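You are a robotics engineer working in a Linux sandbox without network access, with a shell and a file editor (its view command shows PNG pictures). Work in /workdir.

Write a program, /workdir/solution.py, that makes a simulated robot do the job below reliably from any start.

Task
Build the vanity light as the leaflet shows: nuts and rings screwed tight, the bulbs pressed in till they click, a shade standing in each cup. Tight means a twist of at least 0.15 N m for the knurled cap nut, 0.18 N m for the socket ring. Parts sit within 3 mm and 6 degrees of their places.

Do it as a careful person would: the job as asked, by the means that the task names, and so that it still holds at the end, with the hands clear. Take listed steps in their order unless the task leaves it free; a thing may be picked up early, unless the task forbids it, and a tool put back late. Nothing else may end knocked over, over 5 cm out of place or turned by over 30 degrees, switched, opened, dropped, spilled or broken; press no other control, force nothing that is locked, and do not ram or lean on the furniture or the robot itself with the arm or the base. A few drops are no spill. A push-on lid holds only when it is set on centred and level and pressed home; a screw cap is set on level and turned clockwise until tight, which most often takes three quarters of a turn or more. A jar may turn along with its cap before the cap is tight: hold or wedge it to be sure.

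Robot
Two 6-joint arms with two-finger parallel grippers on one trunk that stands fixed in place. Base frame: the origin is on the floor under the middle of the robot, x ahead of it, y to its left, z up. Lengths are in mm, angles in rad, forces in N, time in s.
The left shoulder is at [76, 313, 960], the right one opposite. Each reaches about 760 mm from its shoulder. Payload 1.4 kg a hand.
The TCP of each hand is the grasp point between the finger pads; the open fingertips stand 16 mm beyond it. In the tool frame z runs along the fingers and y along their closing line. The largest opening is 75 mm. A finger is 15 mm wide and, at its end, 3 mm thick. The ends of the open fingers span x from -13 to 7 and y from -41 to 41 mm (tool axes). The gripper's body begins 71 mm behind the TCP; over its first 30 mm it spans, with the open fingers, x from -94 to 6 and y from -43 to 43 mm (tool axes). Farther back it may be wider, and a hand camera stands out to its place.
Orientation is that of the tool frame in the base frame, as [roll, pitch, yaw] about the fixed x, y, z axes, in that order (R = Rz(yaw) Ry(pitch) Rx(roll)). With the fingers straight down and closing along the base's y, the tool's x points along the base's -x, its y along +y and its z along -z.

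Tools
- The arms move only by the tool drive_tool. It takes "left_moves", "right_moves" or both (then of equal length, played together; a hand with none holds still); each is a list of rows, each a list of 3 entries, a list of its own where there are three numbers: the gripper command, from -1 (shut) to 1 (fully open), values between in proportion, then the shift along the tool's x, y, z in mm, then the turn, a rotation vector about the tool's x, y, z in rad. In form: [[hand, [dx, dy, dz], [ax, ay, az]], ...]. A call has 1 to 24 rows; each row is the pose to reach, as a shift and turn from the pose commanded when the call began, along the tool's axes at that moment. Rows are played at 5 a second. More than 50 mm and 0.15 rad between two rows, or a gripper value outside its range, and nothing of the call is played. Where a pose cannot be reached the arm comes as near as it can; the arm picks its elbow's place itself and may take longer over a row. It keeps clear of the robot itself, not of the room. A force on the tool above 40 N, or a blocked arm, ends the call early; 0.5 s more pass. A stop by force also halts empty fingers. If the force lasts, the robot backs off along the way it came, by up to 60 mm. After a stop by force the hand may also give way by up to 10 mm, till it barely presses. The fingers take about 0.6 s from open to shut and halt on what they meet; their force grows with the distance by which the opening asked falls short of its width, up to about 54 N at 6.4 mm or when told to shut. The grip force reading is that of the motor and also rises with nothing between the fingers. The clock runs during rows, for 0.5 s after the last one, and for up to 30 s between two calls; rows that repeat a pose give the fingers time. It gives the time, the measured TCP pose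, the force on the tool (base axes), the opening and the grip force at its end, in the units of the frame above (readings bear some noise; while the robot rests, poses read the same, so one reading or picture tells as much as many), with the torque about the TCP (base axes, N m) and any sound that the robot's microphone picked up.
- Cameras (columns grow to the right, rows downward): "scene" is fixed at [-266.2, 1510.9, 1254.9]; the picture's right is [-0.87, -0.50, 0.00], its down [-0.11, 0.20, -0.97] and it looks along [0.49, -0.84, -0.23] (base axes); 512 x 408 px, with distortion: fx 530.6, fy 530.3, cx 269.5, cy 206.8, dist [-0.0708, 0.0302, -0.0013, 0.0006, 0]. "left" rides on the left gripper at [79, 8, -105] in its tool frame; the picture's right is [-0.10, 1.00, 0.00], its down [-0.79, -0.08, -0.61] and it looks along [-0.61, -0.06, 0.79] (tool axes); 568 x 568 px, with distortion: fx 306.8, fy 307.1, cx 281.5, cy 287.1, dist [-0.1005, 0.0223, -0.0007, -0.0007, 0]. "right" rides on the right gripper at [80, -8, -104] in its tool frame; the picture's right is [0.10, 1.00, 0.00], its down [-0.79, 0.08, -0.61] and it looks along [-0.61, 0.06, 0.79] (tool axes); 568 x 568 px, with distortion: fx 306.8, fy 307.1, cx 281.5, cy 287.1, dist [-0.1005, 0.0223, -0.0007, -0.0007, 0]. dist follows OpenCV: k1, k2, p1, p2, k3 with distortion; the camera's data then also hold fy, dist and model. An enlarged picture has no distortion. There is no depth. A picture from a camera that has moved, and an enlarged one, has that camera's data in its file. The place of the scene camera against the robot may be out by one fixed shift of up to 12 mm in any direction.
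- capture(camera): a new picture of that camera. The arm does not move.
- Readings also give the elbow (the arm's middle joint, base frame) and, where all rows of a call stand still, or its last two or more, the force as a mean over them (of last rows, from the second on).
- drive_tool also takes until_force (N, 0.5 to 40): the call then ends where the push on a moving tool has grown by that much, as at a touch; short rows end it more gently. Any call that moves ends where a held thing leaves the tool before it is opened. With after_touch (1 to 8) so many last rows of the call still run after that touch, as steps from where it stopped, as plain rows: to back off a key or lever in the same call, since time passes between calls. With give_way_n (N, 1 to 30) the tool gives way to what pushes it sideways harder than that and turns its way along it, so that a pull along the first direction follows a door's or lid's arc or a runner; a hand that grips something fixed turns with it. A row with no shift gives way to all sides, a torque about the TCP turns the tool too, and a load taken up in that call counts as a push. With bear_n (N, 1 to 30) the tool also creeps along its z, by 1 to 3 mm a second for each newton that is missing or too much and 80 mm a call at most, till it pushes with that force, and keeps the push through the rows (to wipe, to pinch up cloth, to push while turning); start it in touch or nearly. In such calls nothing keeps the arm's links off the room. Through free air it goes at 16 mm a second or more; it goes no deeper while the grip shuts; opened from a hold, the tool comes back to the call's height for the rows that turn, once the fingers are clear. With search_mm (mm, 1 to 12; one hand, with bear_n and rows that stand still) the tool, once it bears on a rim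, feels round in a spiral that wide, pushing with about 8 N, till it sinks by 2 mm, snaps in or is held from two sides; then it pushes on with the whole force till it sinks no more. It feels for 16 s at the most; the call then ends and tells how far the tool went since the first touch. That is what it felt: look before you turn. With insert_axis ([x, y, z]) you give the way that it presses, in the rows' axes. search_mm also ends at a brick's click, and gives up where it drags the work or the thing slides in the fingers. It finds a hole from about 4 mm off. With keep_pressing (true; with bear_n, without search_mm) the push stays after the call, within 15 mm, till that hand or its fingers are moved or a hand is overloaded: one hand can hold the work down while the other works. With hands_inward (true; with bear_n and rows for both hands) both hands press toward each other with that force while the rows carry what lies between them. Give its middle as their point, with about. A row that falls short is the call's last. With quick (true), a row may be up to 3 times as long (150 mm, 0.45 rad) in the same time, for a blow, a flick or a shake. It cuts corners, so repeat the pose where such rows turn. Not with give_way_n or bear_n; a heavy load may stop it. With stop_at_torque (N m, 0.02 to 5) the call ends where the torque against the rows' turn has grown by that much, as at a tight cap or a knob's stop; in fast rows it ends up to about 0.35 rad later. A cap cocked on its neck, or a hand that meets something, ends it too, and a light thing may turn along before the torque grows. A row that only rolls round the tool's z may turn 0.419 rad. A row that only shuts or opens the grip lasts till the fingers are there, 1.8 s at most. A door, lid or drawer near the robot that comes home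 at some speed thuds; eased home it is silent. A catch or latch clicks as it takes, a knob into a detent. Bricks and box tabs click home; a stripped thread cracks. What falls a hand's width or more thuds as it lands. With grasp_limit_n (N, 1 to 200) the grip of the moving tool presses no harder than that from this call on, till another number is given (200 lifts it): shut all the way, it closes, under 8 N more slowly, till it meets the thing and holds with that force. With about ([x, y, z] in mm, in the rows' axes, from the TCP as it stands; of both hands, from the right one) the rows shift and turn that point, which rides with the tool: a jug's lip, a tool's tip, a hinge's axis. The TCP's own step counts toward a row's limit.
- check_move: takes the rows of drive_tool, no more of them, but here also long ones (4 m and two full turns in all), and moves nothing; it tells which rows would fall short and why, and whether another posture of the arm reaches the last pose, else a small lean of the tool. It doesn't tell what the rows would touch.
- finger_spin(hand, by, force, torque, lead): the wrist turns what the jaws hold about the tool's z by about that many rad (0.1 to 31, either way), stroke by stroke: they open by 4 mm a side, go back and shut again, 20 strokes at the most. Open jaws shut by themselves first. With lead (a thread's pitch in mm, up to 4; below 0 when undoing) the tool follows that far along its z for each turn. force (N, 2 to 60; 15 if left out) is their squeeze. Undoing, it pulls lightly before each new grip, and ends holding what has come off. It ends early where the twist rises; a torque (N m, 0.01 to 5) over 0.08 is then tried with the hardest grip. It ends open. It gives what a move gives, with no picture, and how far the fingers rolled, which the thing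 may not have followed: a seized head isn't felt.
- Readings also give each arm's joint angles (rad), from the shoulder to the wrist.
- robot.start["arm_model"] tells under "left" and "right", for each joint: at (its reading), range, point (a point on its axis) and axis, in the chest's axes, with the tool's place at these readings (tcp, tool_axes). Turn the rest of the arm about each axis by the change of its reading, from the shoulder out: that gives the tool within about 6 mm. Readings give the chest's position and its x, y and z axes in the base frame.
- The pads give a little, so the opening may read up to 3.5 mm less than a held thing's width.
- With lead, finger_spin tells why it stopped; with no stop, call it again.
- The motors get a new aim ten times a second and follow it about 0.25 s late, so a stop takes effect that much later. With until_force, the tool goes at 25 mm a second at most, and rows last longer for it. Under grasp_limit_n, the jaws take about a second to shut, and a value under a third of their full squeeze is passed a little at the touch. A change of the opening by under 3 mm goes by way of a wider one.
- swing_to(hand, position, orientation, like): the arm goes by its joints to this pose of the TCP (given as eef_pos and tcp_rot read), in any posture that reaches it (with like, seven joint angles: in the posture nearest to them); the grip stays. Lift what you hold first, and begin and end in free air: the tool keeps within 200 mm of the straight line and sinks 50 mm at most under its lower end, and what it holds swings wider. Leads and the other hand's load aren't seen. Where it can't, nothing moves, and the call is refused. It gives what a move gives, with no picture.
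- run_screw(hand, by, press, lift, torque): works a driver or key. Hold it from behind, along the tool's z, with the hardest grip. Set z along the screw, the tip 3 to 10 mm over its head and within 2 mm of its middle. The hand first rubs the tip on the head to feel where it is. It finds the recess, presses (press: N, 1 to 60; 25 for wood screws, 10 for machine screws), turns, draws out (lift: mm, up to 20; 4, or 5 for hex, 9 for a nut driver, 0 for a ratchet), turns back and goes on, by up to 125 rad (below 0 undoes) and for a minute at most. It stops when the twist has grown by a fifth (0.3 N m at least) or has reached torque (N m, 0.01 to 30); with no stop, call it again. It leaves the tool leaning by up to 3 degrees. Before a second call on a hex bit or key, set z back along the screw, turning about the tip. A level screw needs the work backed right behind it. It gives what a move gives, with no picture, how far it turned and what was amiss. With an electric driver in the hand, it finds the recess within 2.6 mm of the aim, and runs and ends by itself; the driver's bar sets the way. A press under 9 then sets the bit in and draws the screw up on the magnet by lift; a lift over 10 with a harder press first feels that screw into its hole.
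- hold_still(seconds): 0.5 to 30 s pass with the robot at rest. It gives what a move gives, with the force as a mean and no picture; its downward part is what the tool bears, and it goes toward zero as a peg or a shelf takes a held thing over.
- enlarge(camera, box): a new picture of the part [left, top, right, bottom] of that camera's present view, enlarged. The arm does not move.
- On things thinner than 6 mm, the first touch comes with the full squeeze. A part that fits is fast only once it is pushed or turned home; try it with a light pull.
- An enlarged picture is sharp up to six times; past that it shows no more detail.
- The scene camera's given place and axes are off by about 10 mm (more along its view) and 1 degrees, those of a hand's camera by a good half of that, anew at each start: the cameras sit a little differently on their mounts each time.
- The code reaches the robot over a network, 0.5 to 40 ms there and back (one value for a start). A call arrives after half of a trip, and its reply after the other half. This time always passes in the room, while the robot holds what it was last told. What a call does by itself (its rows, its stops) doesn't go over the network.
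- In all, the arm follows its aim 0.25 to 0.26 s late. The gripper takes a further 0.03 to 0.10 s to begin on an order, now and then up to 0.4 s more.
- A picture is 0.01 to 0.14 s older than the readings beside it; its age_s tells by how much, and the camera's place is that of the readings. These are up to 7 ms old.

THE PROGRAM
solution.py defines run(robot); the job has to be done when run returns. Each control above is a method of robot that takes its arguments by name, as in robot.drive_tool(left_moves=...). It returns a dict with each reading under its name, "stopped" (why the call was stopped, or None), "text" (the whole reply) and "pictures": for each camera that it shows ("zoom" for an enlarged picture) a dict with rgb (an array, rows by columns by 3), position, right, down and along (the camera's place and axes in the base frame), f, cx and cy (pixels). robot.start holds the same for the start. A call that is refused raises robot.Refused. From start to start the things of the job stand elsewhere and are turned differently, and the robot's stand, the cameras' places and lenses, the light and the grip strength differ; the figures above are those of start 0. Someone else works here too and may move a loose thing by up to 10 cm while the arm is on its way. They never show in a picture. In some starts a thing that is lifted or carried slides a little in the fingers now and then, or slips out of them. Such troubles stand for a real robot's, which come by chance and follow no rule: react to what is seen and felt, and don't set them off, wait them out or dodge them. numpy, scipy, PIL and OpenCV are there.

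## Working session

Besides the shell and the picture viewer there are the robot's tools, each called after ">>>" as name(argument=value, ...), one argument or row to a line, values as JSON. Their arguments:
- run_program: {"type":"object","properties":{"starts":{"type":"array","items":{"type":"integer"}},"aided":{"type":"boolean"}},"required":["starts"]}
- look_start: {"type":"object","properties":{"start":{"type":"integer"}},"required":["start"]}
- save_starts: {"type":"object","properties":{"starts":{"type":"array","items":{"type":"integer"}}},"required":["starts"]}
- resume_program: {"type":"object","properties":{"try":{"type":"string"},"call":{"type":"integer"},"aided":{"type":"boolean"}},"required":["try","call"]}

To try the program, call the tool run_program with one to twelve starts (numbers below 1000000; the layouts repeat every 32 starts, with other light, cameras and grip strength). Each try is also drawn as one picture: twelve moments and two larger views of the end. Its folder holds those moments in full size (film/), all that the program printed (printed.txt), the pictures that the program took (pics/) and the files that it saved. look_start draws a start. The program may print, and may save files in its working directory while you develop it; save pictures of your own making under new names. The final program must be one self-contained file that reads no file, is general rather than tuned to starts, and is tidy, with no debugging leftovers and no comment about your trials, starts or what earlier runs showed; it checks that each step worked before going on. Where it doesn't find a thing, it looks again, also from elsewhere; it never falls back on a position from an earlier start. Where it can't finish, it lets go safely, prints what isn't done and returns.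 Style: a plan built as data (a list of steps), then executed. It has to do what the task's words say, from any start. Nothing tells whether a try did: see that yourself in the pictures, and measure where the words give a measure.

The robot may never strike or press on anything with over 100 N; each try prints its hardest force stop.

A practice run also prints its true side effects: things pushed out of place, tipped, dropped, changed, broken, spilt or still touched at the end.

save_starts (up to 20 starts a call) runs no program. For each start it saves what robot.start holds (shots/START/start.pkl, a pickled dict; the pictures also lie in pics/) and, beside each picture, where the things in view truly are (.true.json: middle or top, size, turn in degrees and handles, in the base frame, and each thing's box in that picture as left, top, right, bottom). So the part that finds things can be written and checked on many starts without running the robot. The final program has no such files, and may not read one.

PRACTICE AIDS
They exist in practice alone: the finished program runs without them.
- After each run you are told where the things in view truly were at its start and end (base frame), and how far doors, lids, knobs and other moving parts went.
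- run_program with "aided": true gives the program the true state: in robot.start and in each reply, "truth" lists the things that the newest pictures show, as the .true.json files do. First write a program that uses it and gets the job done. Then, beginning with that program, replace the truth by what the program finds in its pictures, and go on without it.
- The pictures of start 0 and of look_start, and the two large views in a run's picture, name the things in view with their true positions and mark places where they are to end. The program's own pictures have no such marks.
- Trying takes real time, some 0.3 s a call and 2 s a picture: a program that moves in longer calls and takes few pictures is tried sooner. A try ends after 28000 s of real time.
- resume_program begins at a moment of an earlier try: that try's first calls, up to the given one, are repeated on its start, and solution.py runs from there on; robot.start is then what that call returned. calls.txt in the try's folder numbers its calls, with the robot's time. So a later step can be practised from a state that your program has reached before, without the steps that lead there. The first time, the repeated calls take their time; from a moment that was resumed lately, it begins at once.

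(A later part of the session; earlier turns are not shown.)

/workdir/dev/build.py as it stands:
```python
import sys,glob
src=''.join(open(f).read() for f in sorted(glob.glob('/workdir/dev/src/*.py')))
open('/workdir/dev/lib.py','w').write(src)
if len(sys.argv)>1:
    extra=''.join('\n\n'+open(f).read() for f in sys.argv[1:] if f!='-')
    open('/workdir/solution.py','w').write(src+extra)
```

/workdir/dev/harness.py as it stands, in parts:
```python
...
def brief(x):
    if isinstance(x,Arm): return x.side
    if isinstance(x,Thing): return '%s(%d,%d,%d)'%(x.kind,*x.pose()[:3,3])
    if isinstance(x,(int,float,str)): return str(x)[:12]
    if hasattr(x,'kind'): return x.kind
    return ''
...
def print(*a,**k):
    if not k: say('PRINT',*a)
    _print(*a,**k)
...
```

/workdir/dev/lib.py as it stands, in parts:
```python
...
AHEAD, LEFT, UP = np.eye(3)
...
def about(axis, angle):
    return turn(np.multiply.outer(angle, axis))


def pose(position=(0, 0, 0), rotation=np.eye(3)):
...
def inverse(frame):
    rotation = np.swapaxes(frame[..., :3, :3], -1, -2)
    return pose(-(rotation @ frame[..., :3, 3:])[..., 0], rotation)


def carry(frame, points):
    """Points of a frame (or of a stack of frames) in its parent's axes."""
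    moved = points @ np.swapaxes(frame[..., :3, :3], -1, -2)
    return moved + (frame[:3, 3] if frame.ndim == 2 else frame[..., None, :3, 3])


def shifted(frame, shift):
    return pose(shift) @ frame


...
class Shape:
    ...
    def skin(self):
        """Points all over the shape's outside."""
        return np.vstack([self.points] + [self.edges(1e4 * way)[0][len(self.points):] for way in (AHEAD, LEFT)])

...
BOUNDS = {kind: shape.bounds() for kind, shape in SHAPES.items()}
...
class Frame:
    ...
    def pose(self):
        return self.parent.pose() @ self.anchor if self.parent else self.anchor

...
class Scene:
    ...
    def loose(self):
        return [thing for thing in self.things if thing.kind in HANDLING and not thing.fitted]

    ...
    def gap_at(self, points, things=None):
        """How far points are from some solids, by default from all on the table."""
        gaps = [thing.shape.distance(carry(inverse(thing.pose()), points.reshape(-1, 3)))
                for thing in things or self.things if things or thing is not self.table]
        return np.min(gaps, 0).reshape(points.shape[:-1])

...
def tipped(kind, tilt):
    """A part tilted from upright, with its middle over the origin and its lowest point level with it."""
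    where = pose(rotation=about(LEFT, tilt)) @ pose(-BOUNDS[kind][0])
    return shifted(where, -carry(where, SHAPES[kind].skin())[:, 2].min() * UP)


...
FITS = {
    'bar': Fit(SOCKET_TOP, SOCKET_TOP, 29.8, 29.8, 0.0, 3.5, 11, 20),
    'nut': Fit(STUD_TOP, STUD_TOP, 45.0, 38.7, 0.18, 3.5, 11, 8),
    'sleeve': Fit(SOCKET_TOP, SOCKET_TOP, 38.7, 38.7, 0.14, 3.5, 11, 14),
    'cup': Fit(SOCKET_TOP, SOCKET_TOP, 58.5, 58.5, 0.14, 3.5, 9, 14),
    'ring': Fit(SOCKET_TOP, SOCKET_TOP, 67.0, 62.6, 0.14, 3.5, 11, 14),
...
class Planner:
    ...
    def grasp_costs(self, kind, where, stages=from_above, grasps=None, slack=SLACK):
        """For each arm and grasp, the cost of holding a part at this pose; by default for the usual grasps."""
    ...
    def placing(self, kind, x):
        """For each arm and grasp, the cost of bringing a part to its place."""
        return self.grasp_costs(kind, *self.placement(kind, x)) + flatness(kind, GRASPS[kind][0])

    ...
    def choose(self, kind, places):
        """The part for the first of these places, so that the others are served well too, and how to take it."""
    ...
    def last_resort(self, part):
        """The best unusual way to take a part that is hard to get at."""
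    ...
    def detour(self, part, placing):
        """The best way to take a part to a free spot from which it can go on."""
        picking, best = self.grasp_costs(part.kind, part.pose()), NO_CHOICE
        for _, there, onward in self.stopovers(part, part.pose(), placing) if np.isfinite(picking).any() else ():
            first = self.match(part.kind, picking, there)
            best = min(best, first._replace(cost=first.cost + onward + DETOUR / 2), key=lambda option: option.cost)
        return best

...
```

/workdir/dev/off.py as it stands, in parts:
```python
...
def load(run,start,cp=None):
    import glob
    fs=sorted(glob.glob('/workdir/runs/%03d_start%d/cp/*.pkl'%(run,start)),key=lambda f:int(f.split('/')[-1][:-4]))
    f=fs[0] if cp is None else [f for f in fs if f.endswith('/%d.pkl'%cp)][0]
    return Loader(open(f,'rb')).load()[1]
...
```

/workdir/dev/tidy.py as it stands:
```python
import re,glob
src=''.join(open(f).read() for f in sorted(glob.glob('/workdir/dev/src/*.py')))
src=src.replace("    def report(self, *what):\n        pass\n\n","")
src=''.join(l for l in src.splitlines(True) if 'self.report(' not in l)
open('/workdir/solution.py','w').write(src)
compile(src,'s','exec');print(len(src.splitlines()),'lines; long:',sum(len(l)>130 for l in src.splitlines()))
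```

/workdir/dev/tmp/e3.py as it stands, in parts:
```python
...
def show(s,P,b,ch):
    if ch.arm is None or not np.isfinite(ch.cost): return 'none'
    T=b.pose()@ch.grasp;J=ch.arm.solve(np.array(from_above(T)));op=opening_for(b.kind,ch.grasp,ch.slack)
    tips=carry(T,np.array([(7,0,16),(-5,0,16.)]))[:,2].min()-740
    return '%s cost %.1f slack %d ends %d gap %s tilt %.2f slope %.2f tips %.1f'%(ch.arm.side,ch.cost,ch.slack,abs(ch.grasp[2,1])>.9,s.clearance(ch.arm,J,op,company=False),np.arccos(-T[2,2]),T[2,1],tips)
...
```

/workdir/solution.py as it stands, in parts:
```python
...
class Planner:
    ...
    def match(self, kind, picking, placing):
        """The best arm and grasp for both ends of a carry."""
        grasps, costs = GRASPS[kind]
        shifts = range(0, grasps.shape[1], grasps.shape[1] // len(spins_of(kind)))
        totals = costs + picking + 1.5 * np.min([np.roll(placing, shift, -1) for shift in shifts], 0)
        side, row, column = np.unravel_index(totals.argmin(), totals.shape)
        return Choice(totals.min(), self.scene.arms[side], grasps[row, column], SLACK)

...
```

View /workdir/view/m.png

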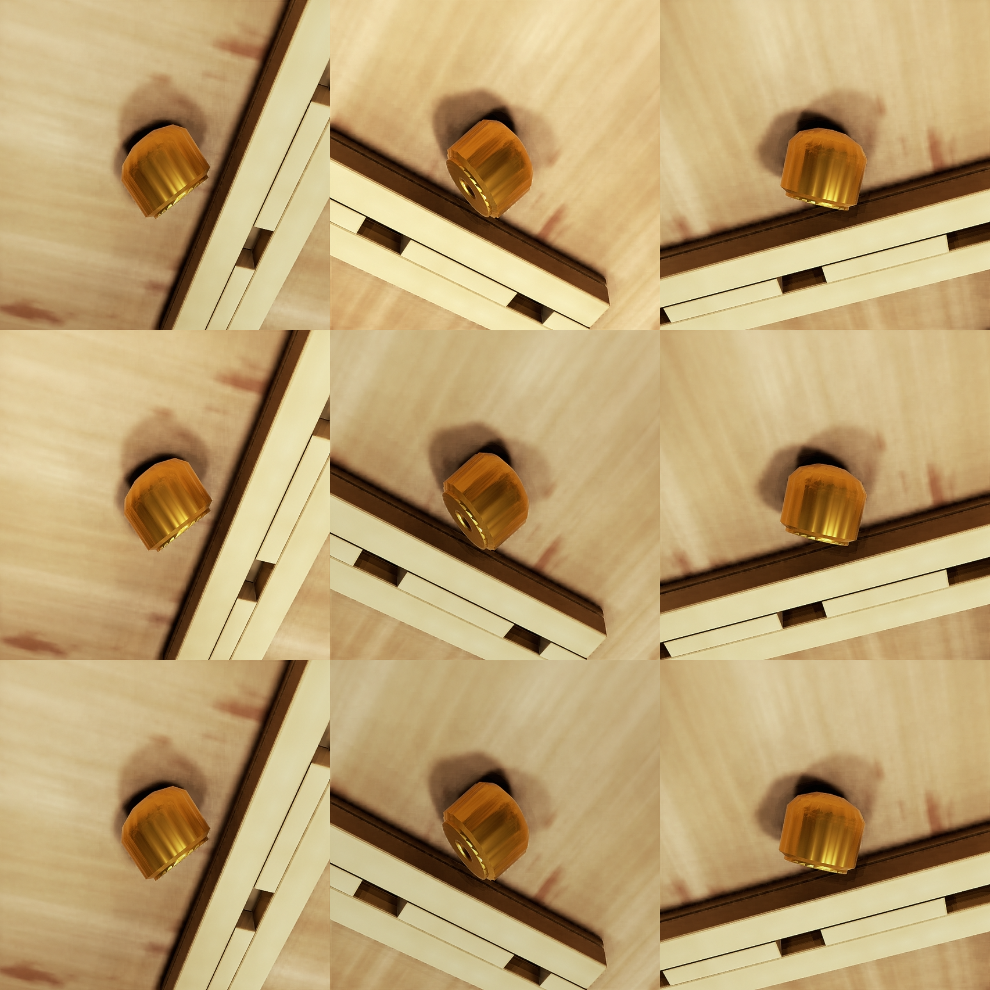

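```bash
cd /workdir/dev/tmp; cat > e4.py <<'E'
exec(open('/workdir/dev/tmp/e3.py').read().split("if __name__")[0])
w=load(55,26);s=w.scene;P=w.planner
print([brief(t) for t in s.things])
rack=[t for t in s.things if t.kind=='rack'][0]
print(rack.pose(), carry(rack.pose(),rack.shape.skin()).min(0),carry(rack.pose(),rack.shape.skin()).max(0))
bar=[p for p in s.loose() if p.kind=='bar'][0];bar.anchor=pose((0,0,FITS['bar'].seat));bar.fitted=True
n1,n2=[p for p in s.loose() if p.kind=='nut'];n2.anchor=pose((-55,0,38.7));n2.fitted=True
edge=carry(rack.pose(),rack.shape.skin())[:,0].min()
for gap in (15,18,22):
  for yaw in (150,170,190,210):
    T=about(UP,np.radians(yaw));T=pose((0,0,740),T)@tipped('nut',np.pi/2)
    mid=carry(T,BOUNDS['nut'][0]);T=shifted(T,np.array([edge-gap,33,0])-mid*[1,1,0])
    n1.anchor=inverse(s.base.pose())@T;t=time.time()
    pl=P.placing('nut',55)
    print(gap,yaw,T[:3,2],'room %.1f'%s.gap_at(carry(T,n1.shape.skin()),[rack]).min(),'usual %.1f'%P.grasp_costs('nut',n1.pose()).min(),'choose %.1f'%P.choose('nut',[55])[1].cost,'detour %.1f'%P.detour(n1,pl).cost,show(s,P,n1,P.last_resort(n1)),'%.1fs'%(time.time()-t),flush=True)
E
python3 e4.py
```

```text
['base(573,16,740)', 'bar(346,26,739)', 'shade(433,-201,740)', 'shade(540,-217,739)', 'shade(660,-269,739)', 'cup(492,300,739)', 'cup(590,311,739)', 'cup(403,320,739)', 'ring(495,-131,740)', 'sleeve(520,100,739)', 'sleeve(425,224,739)', 'ring(409,-121,740)', 'sleeve(675,325,739)', 'ring(359,-250,740)', 'nut(426,-5,740)', 'nut(426,-58,740)', 'bulb(448,123,739)', 'bulb(323,299,739)', 'bulb(486,-287,740)', 'table(293,18,740)', 'left leaflet(645,216,741)', 'right leaflet(641,-185,741)', 'rack(483,17,740)']
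[[ -0.01   1.     0.   483.6 ]
 [ -1.    -0.01   0.    17.08]
 [  0.    -0.     1.   740.06]
 [  0.     0.     0.     1.  ]] [468.06 -61.04 740.  ] [ 499.15   95.21  752.92]
15 150 [-0.87  0.5   0.  ] room 2.5 usual inf choose inf detour inf left cost 28.0 slack 16 ends 0 gap [  4.78  13.21  27.77] tilt 0.52 slope 0.00 tips 4.7 0.6s
15 170 [-0.98  0.17  0.  ] room 4.6 usual 3.8 choose 16.9 detour 16.9 left cost 25.6 slack 16 ends 0 gap [  5.53  11.13  25.48] tilt 0.52 slope 0.00 tips 2.5 8.1s
15 190 [-0.98 -0.17  0.  ] room 4.5 usual 5.3 choose 16.9 detour 16.9 left cost 25.7 slack 16 ends 0 gap [  5.43  11.13  25.48] tilt 0.52 slope 0.00 tips 2.5 8.1s
15 210 [-0.87 -0.5   0.  ] room 2.5 usual inf choose inf detour inf right cost 28.2 slack 16 ends 0 gap [  4.44  12.47  26.97] tilt 0.67 slope 0.00 tips 4.0 0.6s
18 150 [-0.87  0.5   0.  ] room 5.5 usual 8.0 choose 13.1 detour 16.2 left cost 26.3 slack 16 ends 0 gap [  5.53  11.7   25.74] tilt 0.52 slope 0.00 tips 2.5 8.1s
18 170 [-0.98  0.17  0.  ] room 7.6 usual 1.0 choose 15.9 detour 15.9 left cost 25.0 slack 16 ends 0 gap [  4.72  10.85  24.85] tilt 0.22 slope 0.00 tips 1.7 8.3s
18 190 [-0.98 -0.17  0.  ] room 7.5 usual 1.1 choose 15.9 detour 15.9 left cost 25.1 slack 16 ends 0 gap [  4.73  10.85  24.85] tilt 0.22 slope 0.00 tips 1.7 8.1s
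18 210 [-0.87 -0.5   0.  ] room 5.5 usual 9.6 choose 14.4 detour 17.8 right cost 26.6 slack 16 ends 0 gap [  5.28  11.7   25.74] tilt 0.52 slope 0.00 tips 2.5 8.2s
22 150 [-0.87  0.5   0.  ] room 9.5 usual 1.5 choose 5.6 detour 8.8 left cost 25.2 slack 16 ends 0 gap [  4.23  10.85  24.85] tilt 0.22 slope 0.00 tips 1.7 4.7s
22 170 [-0.98  0.17  0.  ] room 11.6 usual 1.0 choose 15.8 detour 15.8 left cost 25.0 slack 16 ends 0 gap [  4.72  10.85  24.85] tilt 0.22 slope 0.00 tips 1.7 8.7s
22 190 [-0.98 -0.17  0.  ] room 11.5 usual 1.0 choose 15.9 detour 15.9 left cost 25.0 slack 16 ends 0 gap [  4.72  10.85  24.85] tilt 0.22 slope 0.00 tips 1.7 8.7s
22 210 [-0.87 -0.5   0.  ] room 9.5 usual 1.0 choose 5.3 detour 8.7 left cost 25.7 slack 16 ends 0 gap [  3.98  10.85  24.85] tilt 0.22 slope 0.00 tips 1.7 4.7s
```

```bash
cd /workdir/dev; cat src/f_scene.py; sed -n 1,300p src/g_survey.py
```

```text
# --------------------------------------------------------------------------
# The scene: all things and both arms, what a picture says of them, and what is in the way
# --------------------------------------------------------------------------

FAIR_FIT, GOOD_FIT, SURE_FIT = 0.3, 0.4, 0.56
FAR_ENOUGH, ELBOW_ROOM = 30.0, 15.0
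TOUCHABLE = {'table': 3.0, 'base': 1.0, 'bar': 3.0, 'rack': 1.0, 'cup': 1.0}  # a near miss of these is less grave
ROBOT_BODY = Hull(corners_of((-200, -500, 0), (166, 500, 862)))


class Scene:
    def __init__(self, robot):
        self.belief = Belief()
        self.arms = [Arm(robot, side, self.belief) for side in ('left', 'right')]
        self.arms[1].partner, self.arms[0].partner = self.arms
        self.fingers = {arm: Thing(self.belief, 'fingers', arm.pose(), (0.5, 0.2, 0.5, 0.002, 0.004, 0.002), arm)
                        for arm in self.arms}
        self.things = []
        self.base = self.table = None
        self.random = np.random.default_rng(0)

    def add(self, kind, where, spread, parent=None):
        self.things.append(Thing(self.belief, kind, where, spread, parent))
        return self.things[-1]

    def loose(self):
        return [thing for thing in self.things if thing.kind in HANDLING and not thing.fitted]

    def fitted(self, *kinds):
        return [thing for thing in self.things if thing.fitted and thing.kind in kinds]

    def landmarks(self):
        """What shows best where the lamp is: its cups, and then the base."""
        return self.fitted('cup') + [self.base]

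    def hands(self, camera):
        return [(hand_shape(arm.opening), inverse(arm.pose()) @ camera) for arm in self.arms]

    def blockers(self, camera, middle, radius, leave_out=None):
        """The things that may hide a ball from a camera, each with the camera's pose in its axes."""
        eye, sight = camera[:3, 3], middle - camera[:3, 3]
        found = []
        for thing in self.things:
            centre = thing.middle()
            share = np.clip((centre - eye) @ sight / (sight @ sight), 0, 1)
            near = length(eye + share * sight - centre) < thing.radius + radius
            if near and thing is not leave_out and (thing is not self.table or eye[2] < thing.pose()[2, 3] + 5):
                found.append((thing.shape, inverse(thing.pose()) @ camera))
        return found

    def sight(self, view, thing, blockers, budget, tries):
        """The best fit of a thing; until one is sure, further tries start from other likely poses."""
        expected, sensitivity = self.belief.relation(view.arm.camera, thing)
        covariance = sensitivity @ self.belief.covariance @ sensitivity.T
        fits = [track(view, thing.shape, expected, covariance, blockers, budget)]
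        for twist in self.random.multivariate_normal(np.zeros(6), covariance, tries - 1):
            if fits[-1] and fits[-1].quality > SURE_FIT:
                break
            fits.append(track(view, thing.shape, expected @ twisted(twist), covariance / 5, blockers, budget))
        return max(filter(None, fits), key=lambda fit: fit.quality, default=None)

    def see_fingers(self, view):
        """Learns where a camera sits on its hand from the open fingers in its picture."""
        sighting = self.sight(view, self.fingers[view.arm], [], 10000, 5)
        if sighting and sighting.quality > SURE_FIT:
            self.belief.learn(view.arm.camera, self.fingers[view.arm], sighting)

    def find_spin(self, view, bulb):
        """Turns the belief of a bulb about its own axis to where its tongue fits a close view best."""
        camera = view.arm.camera.pose()
        expected = inverse(camera) @ bulb.pose()
        blockers = self.hands(camera) + self.blockers(camera, bulb.middle(), 40, bulb)
        if (view.outline(bulb.shape, expected, blockers).points[:, 2] < TONGUE - 1).sum() < 18:
            return
        covariance, options = np.diag([0.5, 0.5, 0.3, 0.02, 0.02, 0.06]) ** 2, []
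        for spin in pose(rotation=about(UP, np.arange(-9, 9) * np.pi / 18)):
            if fit := track(view, bulb.shape, expected @ spin, covariance, blockers, 200):
                angle = twist_of(inverse(expected) @ fit.pose)[5]
                options.append((fit.quality + 0.05 * np.exp(-(angle / 0.15) ** 2), angle))
        bulb.spin(max(options, default=(0, 0))[1])

    def observe(self, view, things, budget=5000, tries=1, enough=GOOD_FIT):
        """Learns from one picture; returns how well each thing fitted that should show in it."""
        fits = {}
        for thing in things:
            camera = view.arm.camera.pose()
            blockers = self.hands(camera) + self.blockers(camera, thing.middle(), thing.radius, thing)
            sighting = self.sight(view, thing, blockers, budget, tries)
            if sighting:
                fits[thing] = sighting.quality
                if sighting.quality > enough:
                    self.belief.learn(view.arm.camera, thing, sighting)
        return fits

    def gap_at(self, points, things=None):
        """How far points are from some solids, by default from all on the table."""
        gaps = [thing.shape.distance(carry(inverse(thing.pose()), points.reshape(-1, 3)))
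                for thing in things or self.things if things or thing is not self.table]
        return np.min(gaps, 0).reshape(points.shape[:-1])

    def may_rest(self, part):
        """Whether a part is near enough to something else to lie on it."""
        others = [thing for thing in self.things if thing is not part]
        return self.gap_at(carry(part.pose(), part.shape.skin()), others).min() < 12

    def beside(self, points, parts):
        """How far points are from the space in and over some standing parts."""
        gaps = [length((points - part.middle())[..., :2]) - FOOT_RADIUS[part.kind]
                for part in parts if part.kind in FOOT_RADIUS]
        return np.min([np.full(points.shape[:-1], np.inf)] + gaps, 0)

    def room_at(self, points):
        return np.minimum(self.gap_at(points), self.beside(points, self.things))

    def clearance(self, arm, joints, opening, load=None, company=True):
        """The least gap between an arm and all else, for each set of joints.

        `load` holds points of a carried part in tool axes; `company` says if the other arm counts.
        """
        things = [thing for thing in self.things if thing is not arm.held]
        middles, reaches = np.array([thing.middle() for thing in things]), [thing.radius for thing in things]
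        other_centres, other_radii = arm.partner.bulk(arm.partner.joints)
        result = []
        for some in np.array_split(joints, len(joints) // 150 + 1):
            centres, radii = arm.balls(some, opening, load)
            points, radii = centres.reshape(-1, 3), np.tile(radii, len(some))
            gaps = np.minimum(ROBOT_BODY.distance(points) - radii, FAR_ENOUGH)
            if company:
                gaps = np.minimum(gaps, (cdist(points, other_centres) - other_radii).min(1) - radii - ELBOW_ROOM)
            for thing, near in zip(things, cdist(middles, points) - radii < np.add(reaches, FAR_ENOUGH)[:, None]):
                if near.any():
                    gap = thing.shape.distance(carry(inverse(thing.pose()), points[near])) - radii[near]
                    gaps[near] = np.minimum(gaps[near], gap + TOUCHABLE.get(thing.kind, 0))
            result.append(gaps.reshape(centres.shape[:2]).min(1))
        refused = 150 * cdist(joints, arm.refused).min(1, initial=np.inf) - 15
        return np.minimum(np.concatenate(result), refused)


# --------------------------------------------------------------------------
# Finding things whose place is unknown, in many views at once
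# --------------------------------------------------------------------------

Snapshot = namedtuple('Snapshot', 'view from_base hands')
Find = namedtuple('Find', 'quality kind where')

TILE, CELL = 48.0, 3.0
BAR_FIT, SURVEY_FIT, CLOSE_FIT = 0.52, 0.45, 0.36
REACH = 745.0
TUMBLED = np.repeat([2.5, 0.17], 3)  # the spread of a guess for a part that is not upright
BAR_UNDERSIDE = np.array([(x, 0, 0) for x in (-145, -82, -28, 28, 82, 145)])
GOLDEN_CORE = {'nut': 8 * UP, 'bulb': 35 * UP}


def grid(*ranges):
    return [values.ravel() for values in np.meshgrid(*ranges, indexing='ij')]


def tipped(kind, tilt):
    """A part tilted from upright, with its middle over the origin and its lowest point level with it."""
    where = pose(rotation=about(LEFT, tilt)) @ pose(-BOUNDS[kind][0])
    return shifted(where, -carry(where, SHAPES[kind].skin())[:, 2].min() * UP)


def fallen_poses(kind):
    """The ways in which a part can lie when it does not stand upright."""
    tilts = {'bulb': (1.57, 1.15), 'nut': (1.57, 2.3), 'cup': ()}.get(kind, (1.57,))
    yaws = np.arange(0, 2 * np.pi if kind in ('bulb', 'nut') else np.pi, np.pi / 8)
    poses = [pose(rotation=about(UP, yaw)) @ tipped(kind, tilt) for tilt in tilts for yaw in yaws]
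    return poses + [tipped(kind, np.pi)] * (kind == 'cup')


def perched_poses(kind):
    """A part in all attitudes, with its middle at the origin."""
    tilts = np.arange(0, 1.6 if kind in TWO_WAY else 3.2, np.pi / 8)
    return [pose(rotation=about(UP, yaw) @ about(LEFT, tilt)) @ pose(-BOUNDS[kind][0])
            for tilt in tilts for yaw in np.linspace(0, 2 * np.pi, int(1 + 15 * np.sin(tilt)), endpoint=False)]


def goldenness(views, points):
    """From 0 for wood to 1 for brass or yellow: how the points look on average."""
    return np.mean([np.clip((view.yellow(carry(inverse(camera), points)) - view.wood) / 0.7, 0, 1)
                    for view, camera, _ in views], 0)


class Survey:
    """Pictures from several places, each with its camera's pose relative to the base."""

    def __init__(self, scene, slack=0.3):
        """The cameras' places may be off by about `slack` mm."""
        self.scene, self.snapshots = scene, []
        self.slack = np.diag([slack, slack, slack, 0, 0, 0]) ** 2

    def keep(self, view):
        camera = view.arm.camera.pose()
        view.fields.clear()
        spots = np.c_[tuple(grid(range(-320, 321, 20), range(-270, 0, 20), [0]))]
        table = carry(inverse(camera) @ self.scene.base.pose(), spots)
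        table = table[view.contains(table)]
        view.wood, view.light = 0.35, 200
        if len(table):
            view.wood, view.light = np.median([view.yellow(table), view.colours(table)[:, 0]], 1)
        self.snapshots.append(Snapshot(view, inverse(self.scene.base.pose()) @ camera, self.scene.hands(camera)))

    def views_of(self, points, radius, count, share=0.6):
        """The nearest views that show a share of the points, with their cameras and blockers."""
        middle, found = points.mean(0), []
        cameras = self.scene.base.pose() @ np.array([shot.from_base for shot in self.snapshots]).reshape(-1, 4, 4)
        for i in np.argsort(length(cameras[:, :3, 3] - middle)):
            view, _, hands = self.snapshots[i]
            seen = carry(inverse(cameras[i]), points)
            shown = view.contains(seen, 10)
            if shown.mean() > share and len(found) < count:
                blockers = hands + self.scene.blockers(cameras[i], middle, radius)
                for shape, from_camera in blockers:
                    shown &= ~shape.hides(carry(from_camera, seen), from_camera[:3, 3])
                if shown.mean() > share:
                    found.append((view, cameras[i], blockers))
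        return found

    def views_of_part(self, kind, where, count):
        return self.views_of(carry(where, SHAPES[kind].skin()[::5]) + 3 * UP, BOUNDS[kind][1] + 10, count, 0.45)

    def polish(self, kind, where, root, views):
        """Tries ever closer poses around a guess in all views at once; `root` spans how far off it may be."""
        for step in (1, 0.7, 0.5, 0.3):
            twists = step * self.scene.random.normal(size=(300, 6)) @ root.T * [1, 1, 1, 1, 1, kind == 'bar']
            guesses, merit = np.vstack([[where], where @ twisted(twists)]), np.zeros(301)
            for view, camera, blockers in views:
                outline = view.outline(SHAPES[kind], inverse(camera) @ where, blockers)
                if len(outline.points) >= FEWEST_EDGES:
                    few = slice(None, None, len(outline.points) // 60 + 1)
                    pixels = view.project(carry(inverse(camera) @ guesses, outline.points[few]))
                    blur = max(1, step * np.median(length(outline.motion[:, :3])) * 1.5)
                    merit += view.agreement(pixels, outline.normals[few], blur).mean(1)
            where = guesses[merit.argmax()]
        return where

    def fit(self, kind, where, spread, rough=True):
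        """Refines a guessed pose over the views and rates it."""
        root = adjoint(inverse(where) @ pose(carry(where, BOUNDS[kind][0]))) * spread
        covariance, slack, views = root @ root.T, self.slack, self.views_of_part(kind, where, 7)
        if rough and spread[3] > 0.05:
            where, covariance = self.polish(kind, where, root, views), covariance / 6
        for _ in range(2):
            ratings = []
            for view, camera, blockers in views:
                sighting = track(view, SHAPES[kind], inverse(camera) @ where, covariance + slack, blockers, 1500)
                if sighting:
                    ratings.append((sighting.quality, min(sighting.count, 60)))
                if sighting and sighting.quality > 0.3:
                    information = np.linalg.solve(np.eye(6) + sighting.information @ slack, sighting.information)
                    gain = np.linalg.solve(np.eye(6) + covariance @ information, covariance)
                    step = twist_of(inverse(where) @ camera @ sighting.pose)
                    where = where @ twisted(covariance @ np.linalg.solve(covariance + slack + 1e-10 * np.eye(6), step))
                    covariance = gain
            quality = sum(q * n for q, n in ratings) / (sum(n for _, n in ratings) + 20)
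            if quality < 0.25:
                break
        if kind in TWO_WAY and where[:3, 2] @ (UP - AHEAD) < 0:
            where = where @ pose(2 * BOUNDS[kind][0], about(AHEAD, np.pi))
        return Find(quality, kind, where)

    def tiles(self):
        """Patches of free table within reach: the cells of each and the views that show it."""
        across = np.arange(0, TILE, CELL)
        patch = np.c_[tuple(grid(across, across, [0]))]
        found = []
        for corner in zip(*grid(np.arange(0, 560, TILE), np.arange(-360, 360, TILE), [0])):
            cells = carry(self.scene.table.pose(), patch + corner)
            near = cdist(cells[:, :2], [arm.mount.pose()[:2, 3] for arm in self.scene.arms]).min(1) < REACH
            cells = cells[near & (self.scene.room_at(cells + 14 * UP) > 1.5)]
            views = self.views_of(cells[::7] + 12 * UP, TILE, 6) if len(cells) else []
            if views:
                found.append((cells, views))
        return found

    def perches(self, kind):
        """Like `tiles`, but cubes of the space in which a part would touch the lamp or the rack."""
        across = np.arange(0, TILE, CELL + 1)
        cube = np.c_[tuple(grid(across, across, across))]
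        solids = [thing for thing in self.scene.things if thing.fitted or thing.kind in ('base', 'rack')]
        found = []
        for corner in zip(*grid(np.arange(-216, 216, TILE), np.arange(-120, 72, TILE), np.arange(6, 150, TILE))):
            cells = carry(self.scene.base.pose(), cube + corner)
            gaps = self.scene.gap_at(cells, solids)
            near = (gaps < BOUNDS[kind][1]) & (self.scene.beside(cells, self.scene.loose()) > 3)
            outside = cells[near & (gaps > 5)]
            views = self.views_of(outside[::7], TILE, 6) if len(outside) else []
            if views:
                found.append((cells[near], views))
        return found

    @staticmethod
    def best_cell(kind, rest, cells, views):
        """The score and pose of the cell at which a part in this resting pose best explains the views."""
        if kind in GOLDEN_CORE:
            cells = cells[goldenness(views, cells + carry(rest, GOLDEN_CORE[kind])) > 0.45]
        if not len(cells):
            return 0, rest
        middle, scores = cells.mean(0), [np.zeros(len(cells))]
        for view, camera, _ in views:
            seen = inverse(camera) @ shifted(rest, middle)
            outline = view.outline(SHAPES[kind], seen, [])
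            if len(outline.points) >= FEWEST_EDGES:
                few = np.linspace(0, len(outline.points) - 1, 36).astype(int)
                points = carry(seen, outline.points[few]) + ((cells - middle) @ camera[:3, :3])[:, None]
                blur = max(1.4, view.focal[0] / length(seen[:3, 3]))
                scores.append(view.agreement(view.project(points), outline.normals[few], blur).mean(1))
        score = np.sum(scores, 0) / (len(scores) - 0.5)
        return score.max(), shifted(rest, cells[score.argmax()])

    def search(self, kind, rests, tiles, spread, count):
        """Fits the most promising guesses for one kind of part, only a few at any one place."""
        guesses = [self.best_cell(kind, rest, cells, views) for cells, views in tiles for rest in rests]
        guesses.sort(key=lambda guess: -guess[0])
        chosen, middles, axes = [], np.zeros((0, 3)), np.zeros((0, 3))
        for score, where in guesses:
            middle = carry(where, BOUNDS[kind][0])
            gaps = length(middles - middle)
            new = (np.hypot(gaps, 30 * length(axes - where[:3, 2])) > 8).all() and (gaps < 15).sum() < 4
            if new and len(chosen) < count and score > 0.12:
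                chosen.append(where)
                middles, axes = np.vstack([middles, middle]), np.vstack([axes, where[:3, 2]])
        return [self.refine(kind, where, spread) for where in chosen]

    def refine(self, kind, where, spread):
        """Like `fit`, but a promising bulb is also tried in all turns about its own axis."""
        find = self.fit(kind, where, spread)
        if kind != 'bulb' or find.quality < FAIR_FIT:
            return find
        spread = np.minimum(spread / 2, [9, 9, 9, 0.04, 0.04, 0.04])
        spread = np.maximum(spread, np.r_[0, 0, 0, 0.2 * np.abs(find.where[:3, 2])])
        spins = pose(rotation=about(UP, np.arange(6) * np.pi / 6))
        return max((self.fit(kind, find.where @ spin, spread, False) for spin in spins), key=lambda fit: fit.quality)

    def has_room(self, kind, where):
        """Whether a part can be here: on something, not in it, and not where a similar part is."""
        middle, radius = BOUNDS[kind]
        skin = carry(where, np.vstack([SHAPES[kind].skin()] + [BAR_UNDERSIDE] * (kind == 'bar')))
        twins = [thing for thing in self.scene.things
                 if 0.7 < thing.radius / radius < 1.4 and length(thing.middle() - carry(where, middle)) < 9]
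        gap = min(self.scene.gap_at(skin).min(), skin[:, 2].min() - self.scene.base.pose()[2, 3])
        return not twins and -4 < gap < 4

    def accept(self, finds, missing, enough=SURVEY_FIT):
        """Adds the best finds that do not overlap to the scene and takes them off the missing list."""
        for quality, kind, where in sorted(finds, key=lambda find: -find.quality):
            if kind in missing and quality > enough and self.has_room(kind, where):
                missing.remove(kind)
                self.scene.add(kind, where, resting_spread(kind, where, 1.2), self.scene.base)

    def refit(self, thing, where, spread, enough):
        """Fits a known thing anew from a guess; says if it was found."""
        self.scene.things.remove(thing)
        find = self.fit(thing.kind, where, spread)
        self.scene.things.append(thing)
        if find.quality > enough:
            thing.put(find.where, resting_spread(thing.kind, find.where, 1), self.scene.base)
        return find.quality > enough

    def darkness(self, points):
        """From 0 for wood to 1 for black: how the points look on average."""
        total, count = 0, 1
        for view, from_base, _ in self.snapshots:
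            seen = carry(inverse(self.scene.base.pose() @ from_base), points)
            shown = view.contains(seen)
            dark = np.clip(2.2 - 3.3 * view.colours(seen)[..., 0] / view.light, 0, 1)
            total, count = total + shown * dark, count + shown
        return total / count

    def find_bar(self):
        """Lets a swarm of poses drift to where the views are dark on the bar and light around it."""
        face = np.c_[tuple(grid(np.linspace(-159, 159, 9), (-22, 0, 22), [BAR_THICKNESS]))]
        around = np.c_[np.r_[face[::3, 0], face[::3, 0], -180, 180], np.repeat([-42, 42, 0], [9, 9, 2]),
                       np.full(20, BAR_THICKNESS)]
        ahead, aside, up, yaws = grid(range(0, 450, 30), range(-300, 301, 40), (5, 35), np.arange(0, np.pi, 0.2))
        swarm = self.scene.table.pose() @ pose(np.c_[ahead, aside, up], about(UP, yaws))
        solids = [thing for thing in self.scene.things if thing.kind in ('table', 'base', 'rack')]
        for step in 0.75 ** np.arange(9):
            points = carry(swarm, face)
            free = self.scene.gap_at(points, solids) > 4
            merit = (self.darkness(points) * free).mean(1) - self.darkness(carry(swarm, around)).mean(1)
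            best = swarm[np.argsort(-merit)[:40]]
            strays = step * self.scene.random.normal(size=(20, 40, 6)) * [20, 12, 14, 0.15, 0.1, 0.08]
            swarm = np.vstack([best, *(best @ twisted(strays))])
        yaw = np.arctan2(*best[0, 1::-1, 0])
        level = pose(best[0, :3, 3] * [1, 1, 0] + self.scene.base.pose()[2, 3] * UP, about(UP, yaw))
        rests = [level, shifted(level, RACK_TOP * UP), shifted(self.scene.base.pose(), FITS['bar'].seat * UP)]
        tumbled = [*best[:8], *shifted(self.scene.base.pose(), np.outer(np.linspace(PAN_TOP + 12, SOCKET_TOP, 5), UP))]
        return ([self.fit('bar', where, on_table(5, 0.03)) for where in rests]
                + [self.fit('bar', where, [4, 3, 5, 0.1, 0.03, 0.02]) for where in tumbled])

    def find_upright(self, missing):
        """Looks for parts that stand on the table, the large ones first as they hide others."""
        for kinds in (('shade', 'cup'), ('ring', 'sleeve'), FOOT_RADIUS):
            sought = sorted(set(missing) & set(kinds))
            tiles = self.tiles() if sought else []
            self.accept([find for kind in sought for find in self.search(
                kind, [np.eye(4)], tiles, on_table(2), missing.count(kind) + 6)], missing)

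    def suspects(self, kind):
        """The likeliest places of a part that has fallen: first on the table, then on the lamp."""
        tried = np.zeros((0, 3))
        for rests, perched in (([np.eye(4)] + fallen_poses(kind), False), (perched_poses(kind), True)):
            finds = self.search(kind, rests, self.perches(kind) if perched else self.tiles(), TUMBLED, 24)
            enough = len(tried) + 3
            for find in sorted(finds, key=lambda find: -find.quality):
                middle = carry(find.where, BOUNDS[kind][0])
                new = len(tried) < enough and (length(tried - middle) > 15).all()
                if new and find.quality > FAIR_FIT and self.has_room(kind, find.where):
                    tried = np.vstack([tried, middle])
                    yield find

    def find_near(self, suspect):
        """Seeks a part in all attitudes around the place where it is suspected."""
        kind, middle = suspect.kind, carry(suspect.where, BOUNDS[suspect.kind][0])
        across = np.arange(-TILE / 2, TILE / 2 + 1, CELL)
        cells = middle + np.c_[tuple(grid(across, across, across))]
        views, table = self.views_of_part(kind, suspect.where, 6), self.scene.base.pose()[2, 3]
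        if not views:
            return []
        floor = cells[::len(across)] * [1, 1, 0] + table * UP
        finds = self.search(kind, perched_poses(kind), [(cells[cells[:, 2] > table + 5], views)], TUMBLED, 12)
        finds = sorted(finds, key=lambda find: -find.quality)[:3] + [suspect]
        return (self.search(kind, [np.eye(4)], [(floor, views)], on_table(2), 2)
                + finds[:-1] + [self.refine(kind, find.where, TUMBLED / 2) for find in finds])


def is_upright(where):
    return abs(where[2, 2]) > 0.98


def resting_spread(kind, where, shift):
    if is_upright(where):
        return on_table(shift, 0.01 if kind in ('bar', 'rack') else 0.002)
    return np.array([shift, shift, 1, 0.04, 0.04, 0.06])
```

```bash
cd /workdir/dev; python3 build.py; python3 tidy.py; python3 lint.py; cp ../solution.py tidy_v3.py; cp -r src src_v13; cd ../runs; python3 - <<'E'
import glob,re,collections,os
res=collections.defaultdict(list)
for d in sorted(glob.glob('*_start*')):
    m=re.match(r'(\d+)_start(\d+)',d);run,st=int(m[1]),int(m[2])
    try: p=open(d+'/printed.txt').read();n=len(open(d+'/calls.txt').read().split('\n'))
    except Exception: continue
    if n>700 or 'Not done' in p:
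        res[st%32].append('%d:%d:%s(%d)'%(run,st,'OK' if ('lamp is built' in p or 'END True' in p) else 'X',n))
for l in range(32): print(l,res[l])
E
```

```text
2409 lines; long: 0
unused local wall radius
unused local wall x
unused local distance points
unused local hides points
unused local hides eye
unused local hand_balls z
unused local hand_balls thickness
unused local hand_balls side
unused local hand_shape opening
unused local hand_shape side
unused local nearest_edges probes
unused local search_coarsely few
unused local spaced marks
unused local __init__ robot
unused local fitted kinds
unused local hands camera
unused local fallen_poses yaws
unused local goldenness points
unused local search rests
unused local search spread
unused local has_room middle
unused local has_room radius
unused local find_upright tiles
unused local from_above tools
unused local pinching kind
unused local pinching where
unused local pinching width
unused local match placing
unused local stopovers placing
unused local viewpoint usable
unused globals ['grasps_of', 'run']
stored only set()
[]
0 ['29:0:OK(971)', '46:160:OK(993)']
1 ['24:1:X(739)', '32:1:OK(1045)', '34:33:X(1004)', '41:97:OK(819)', '46:129:OK(917)']
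2 ['32:2:OK(927)', '41:98:OK(834)', '46:130:OK(818)']
3 ['29:3:OK(1181)', '41:99:OK(988)']
4 ['32:4:OK(899)', '37:100:OK(780)', '46:132:OK(791)']
5 ['32:5:OK(958)', '41:101:OK(783)', '46:133:OK(778)']
6 ['27:6:X(1027)', '29:6:OK(956)', '37:102:OK(833)']
7 ['32:7:X(1093)', '41:103:OK(1075)']
8 ['29:8:OK(780)', '41:104:OK(905)', '46:136:OK(893)', '47:136:OK(748)']
9 ['34:41:X(1038)', '37:105:OK(968)']
10 ['29:10:X(779)', '34:42:X(1006)', '41:106:OK(892)']
11 ['34:43:X(945)', '41:107:OK(928)', '46:139:OK(882)']
12 ['32:12:OK(1145)', '41:108:OK(862)']
13 ['29:13:OK(1006)', '46:109:OK(901)']
14 ['29:14:X(705)', '46:206:OK(1170)']
15 ['27:15:OK(816)', '34:15:OK(1162)', '46:111:OK(881)']
16 ['48:16:OK(765)']
17 ['48:17:OK(851)']
18 ['48:18:OK(840)', '54:82:OK(786)']
19 ['48:19:OK(1062)']
20 ['48:20:OK(1042)']
21 ['48:21:X(1321)', '54:85:OK(863)']
22 ['48:22:OK(873)']
23 ['48:23:OK(921)', '54:87:OK(978)']
24 ['48:24:OK(828)']
25 ['48:25:X(890)', '54:217:OK(956)']
26 ['54:26:X(847)']
27 ['54:27:OK(822)']
28 ['54:28:OK(1092)']
29 ['54:29:OK(923)']
30 ['54:30:OK(1117)']
31 ['54:31:X(1545)']
```

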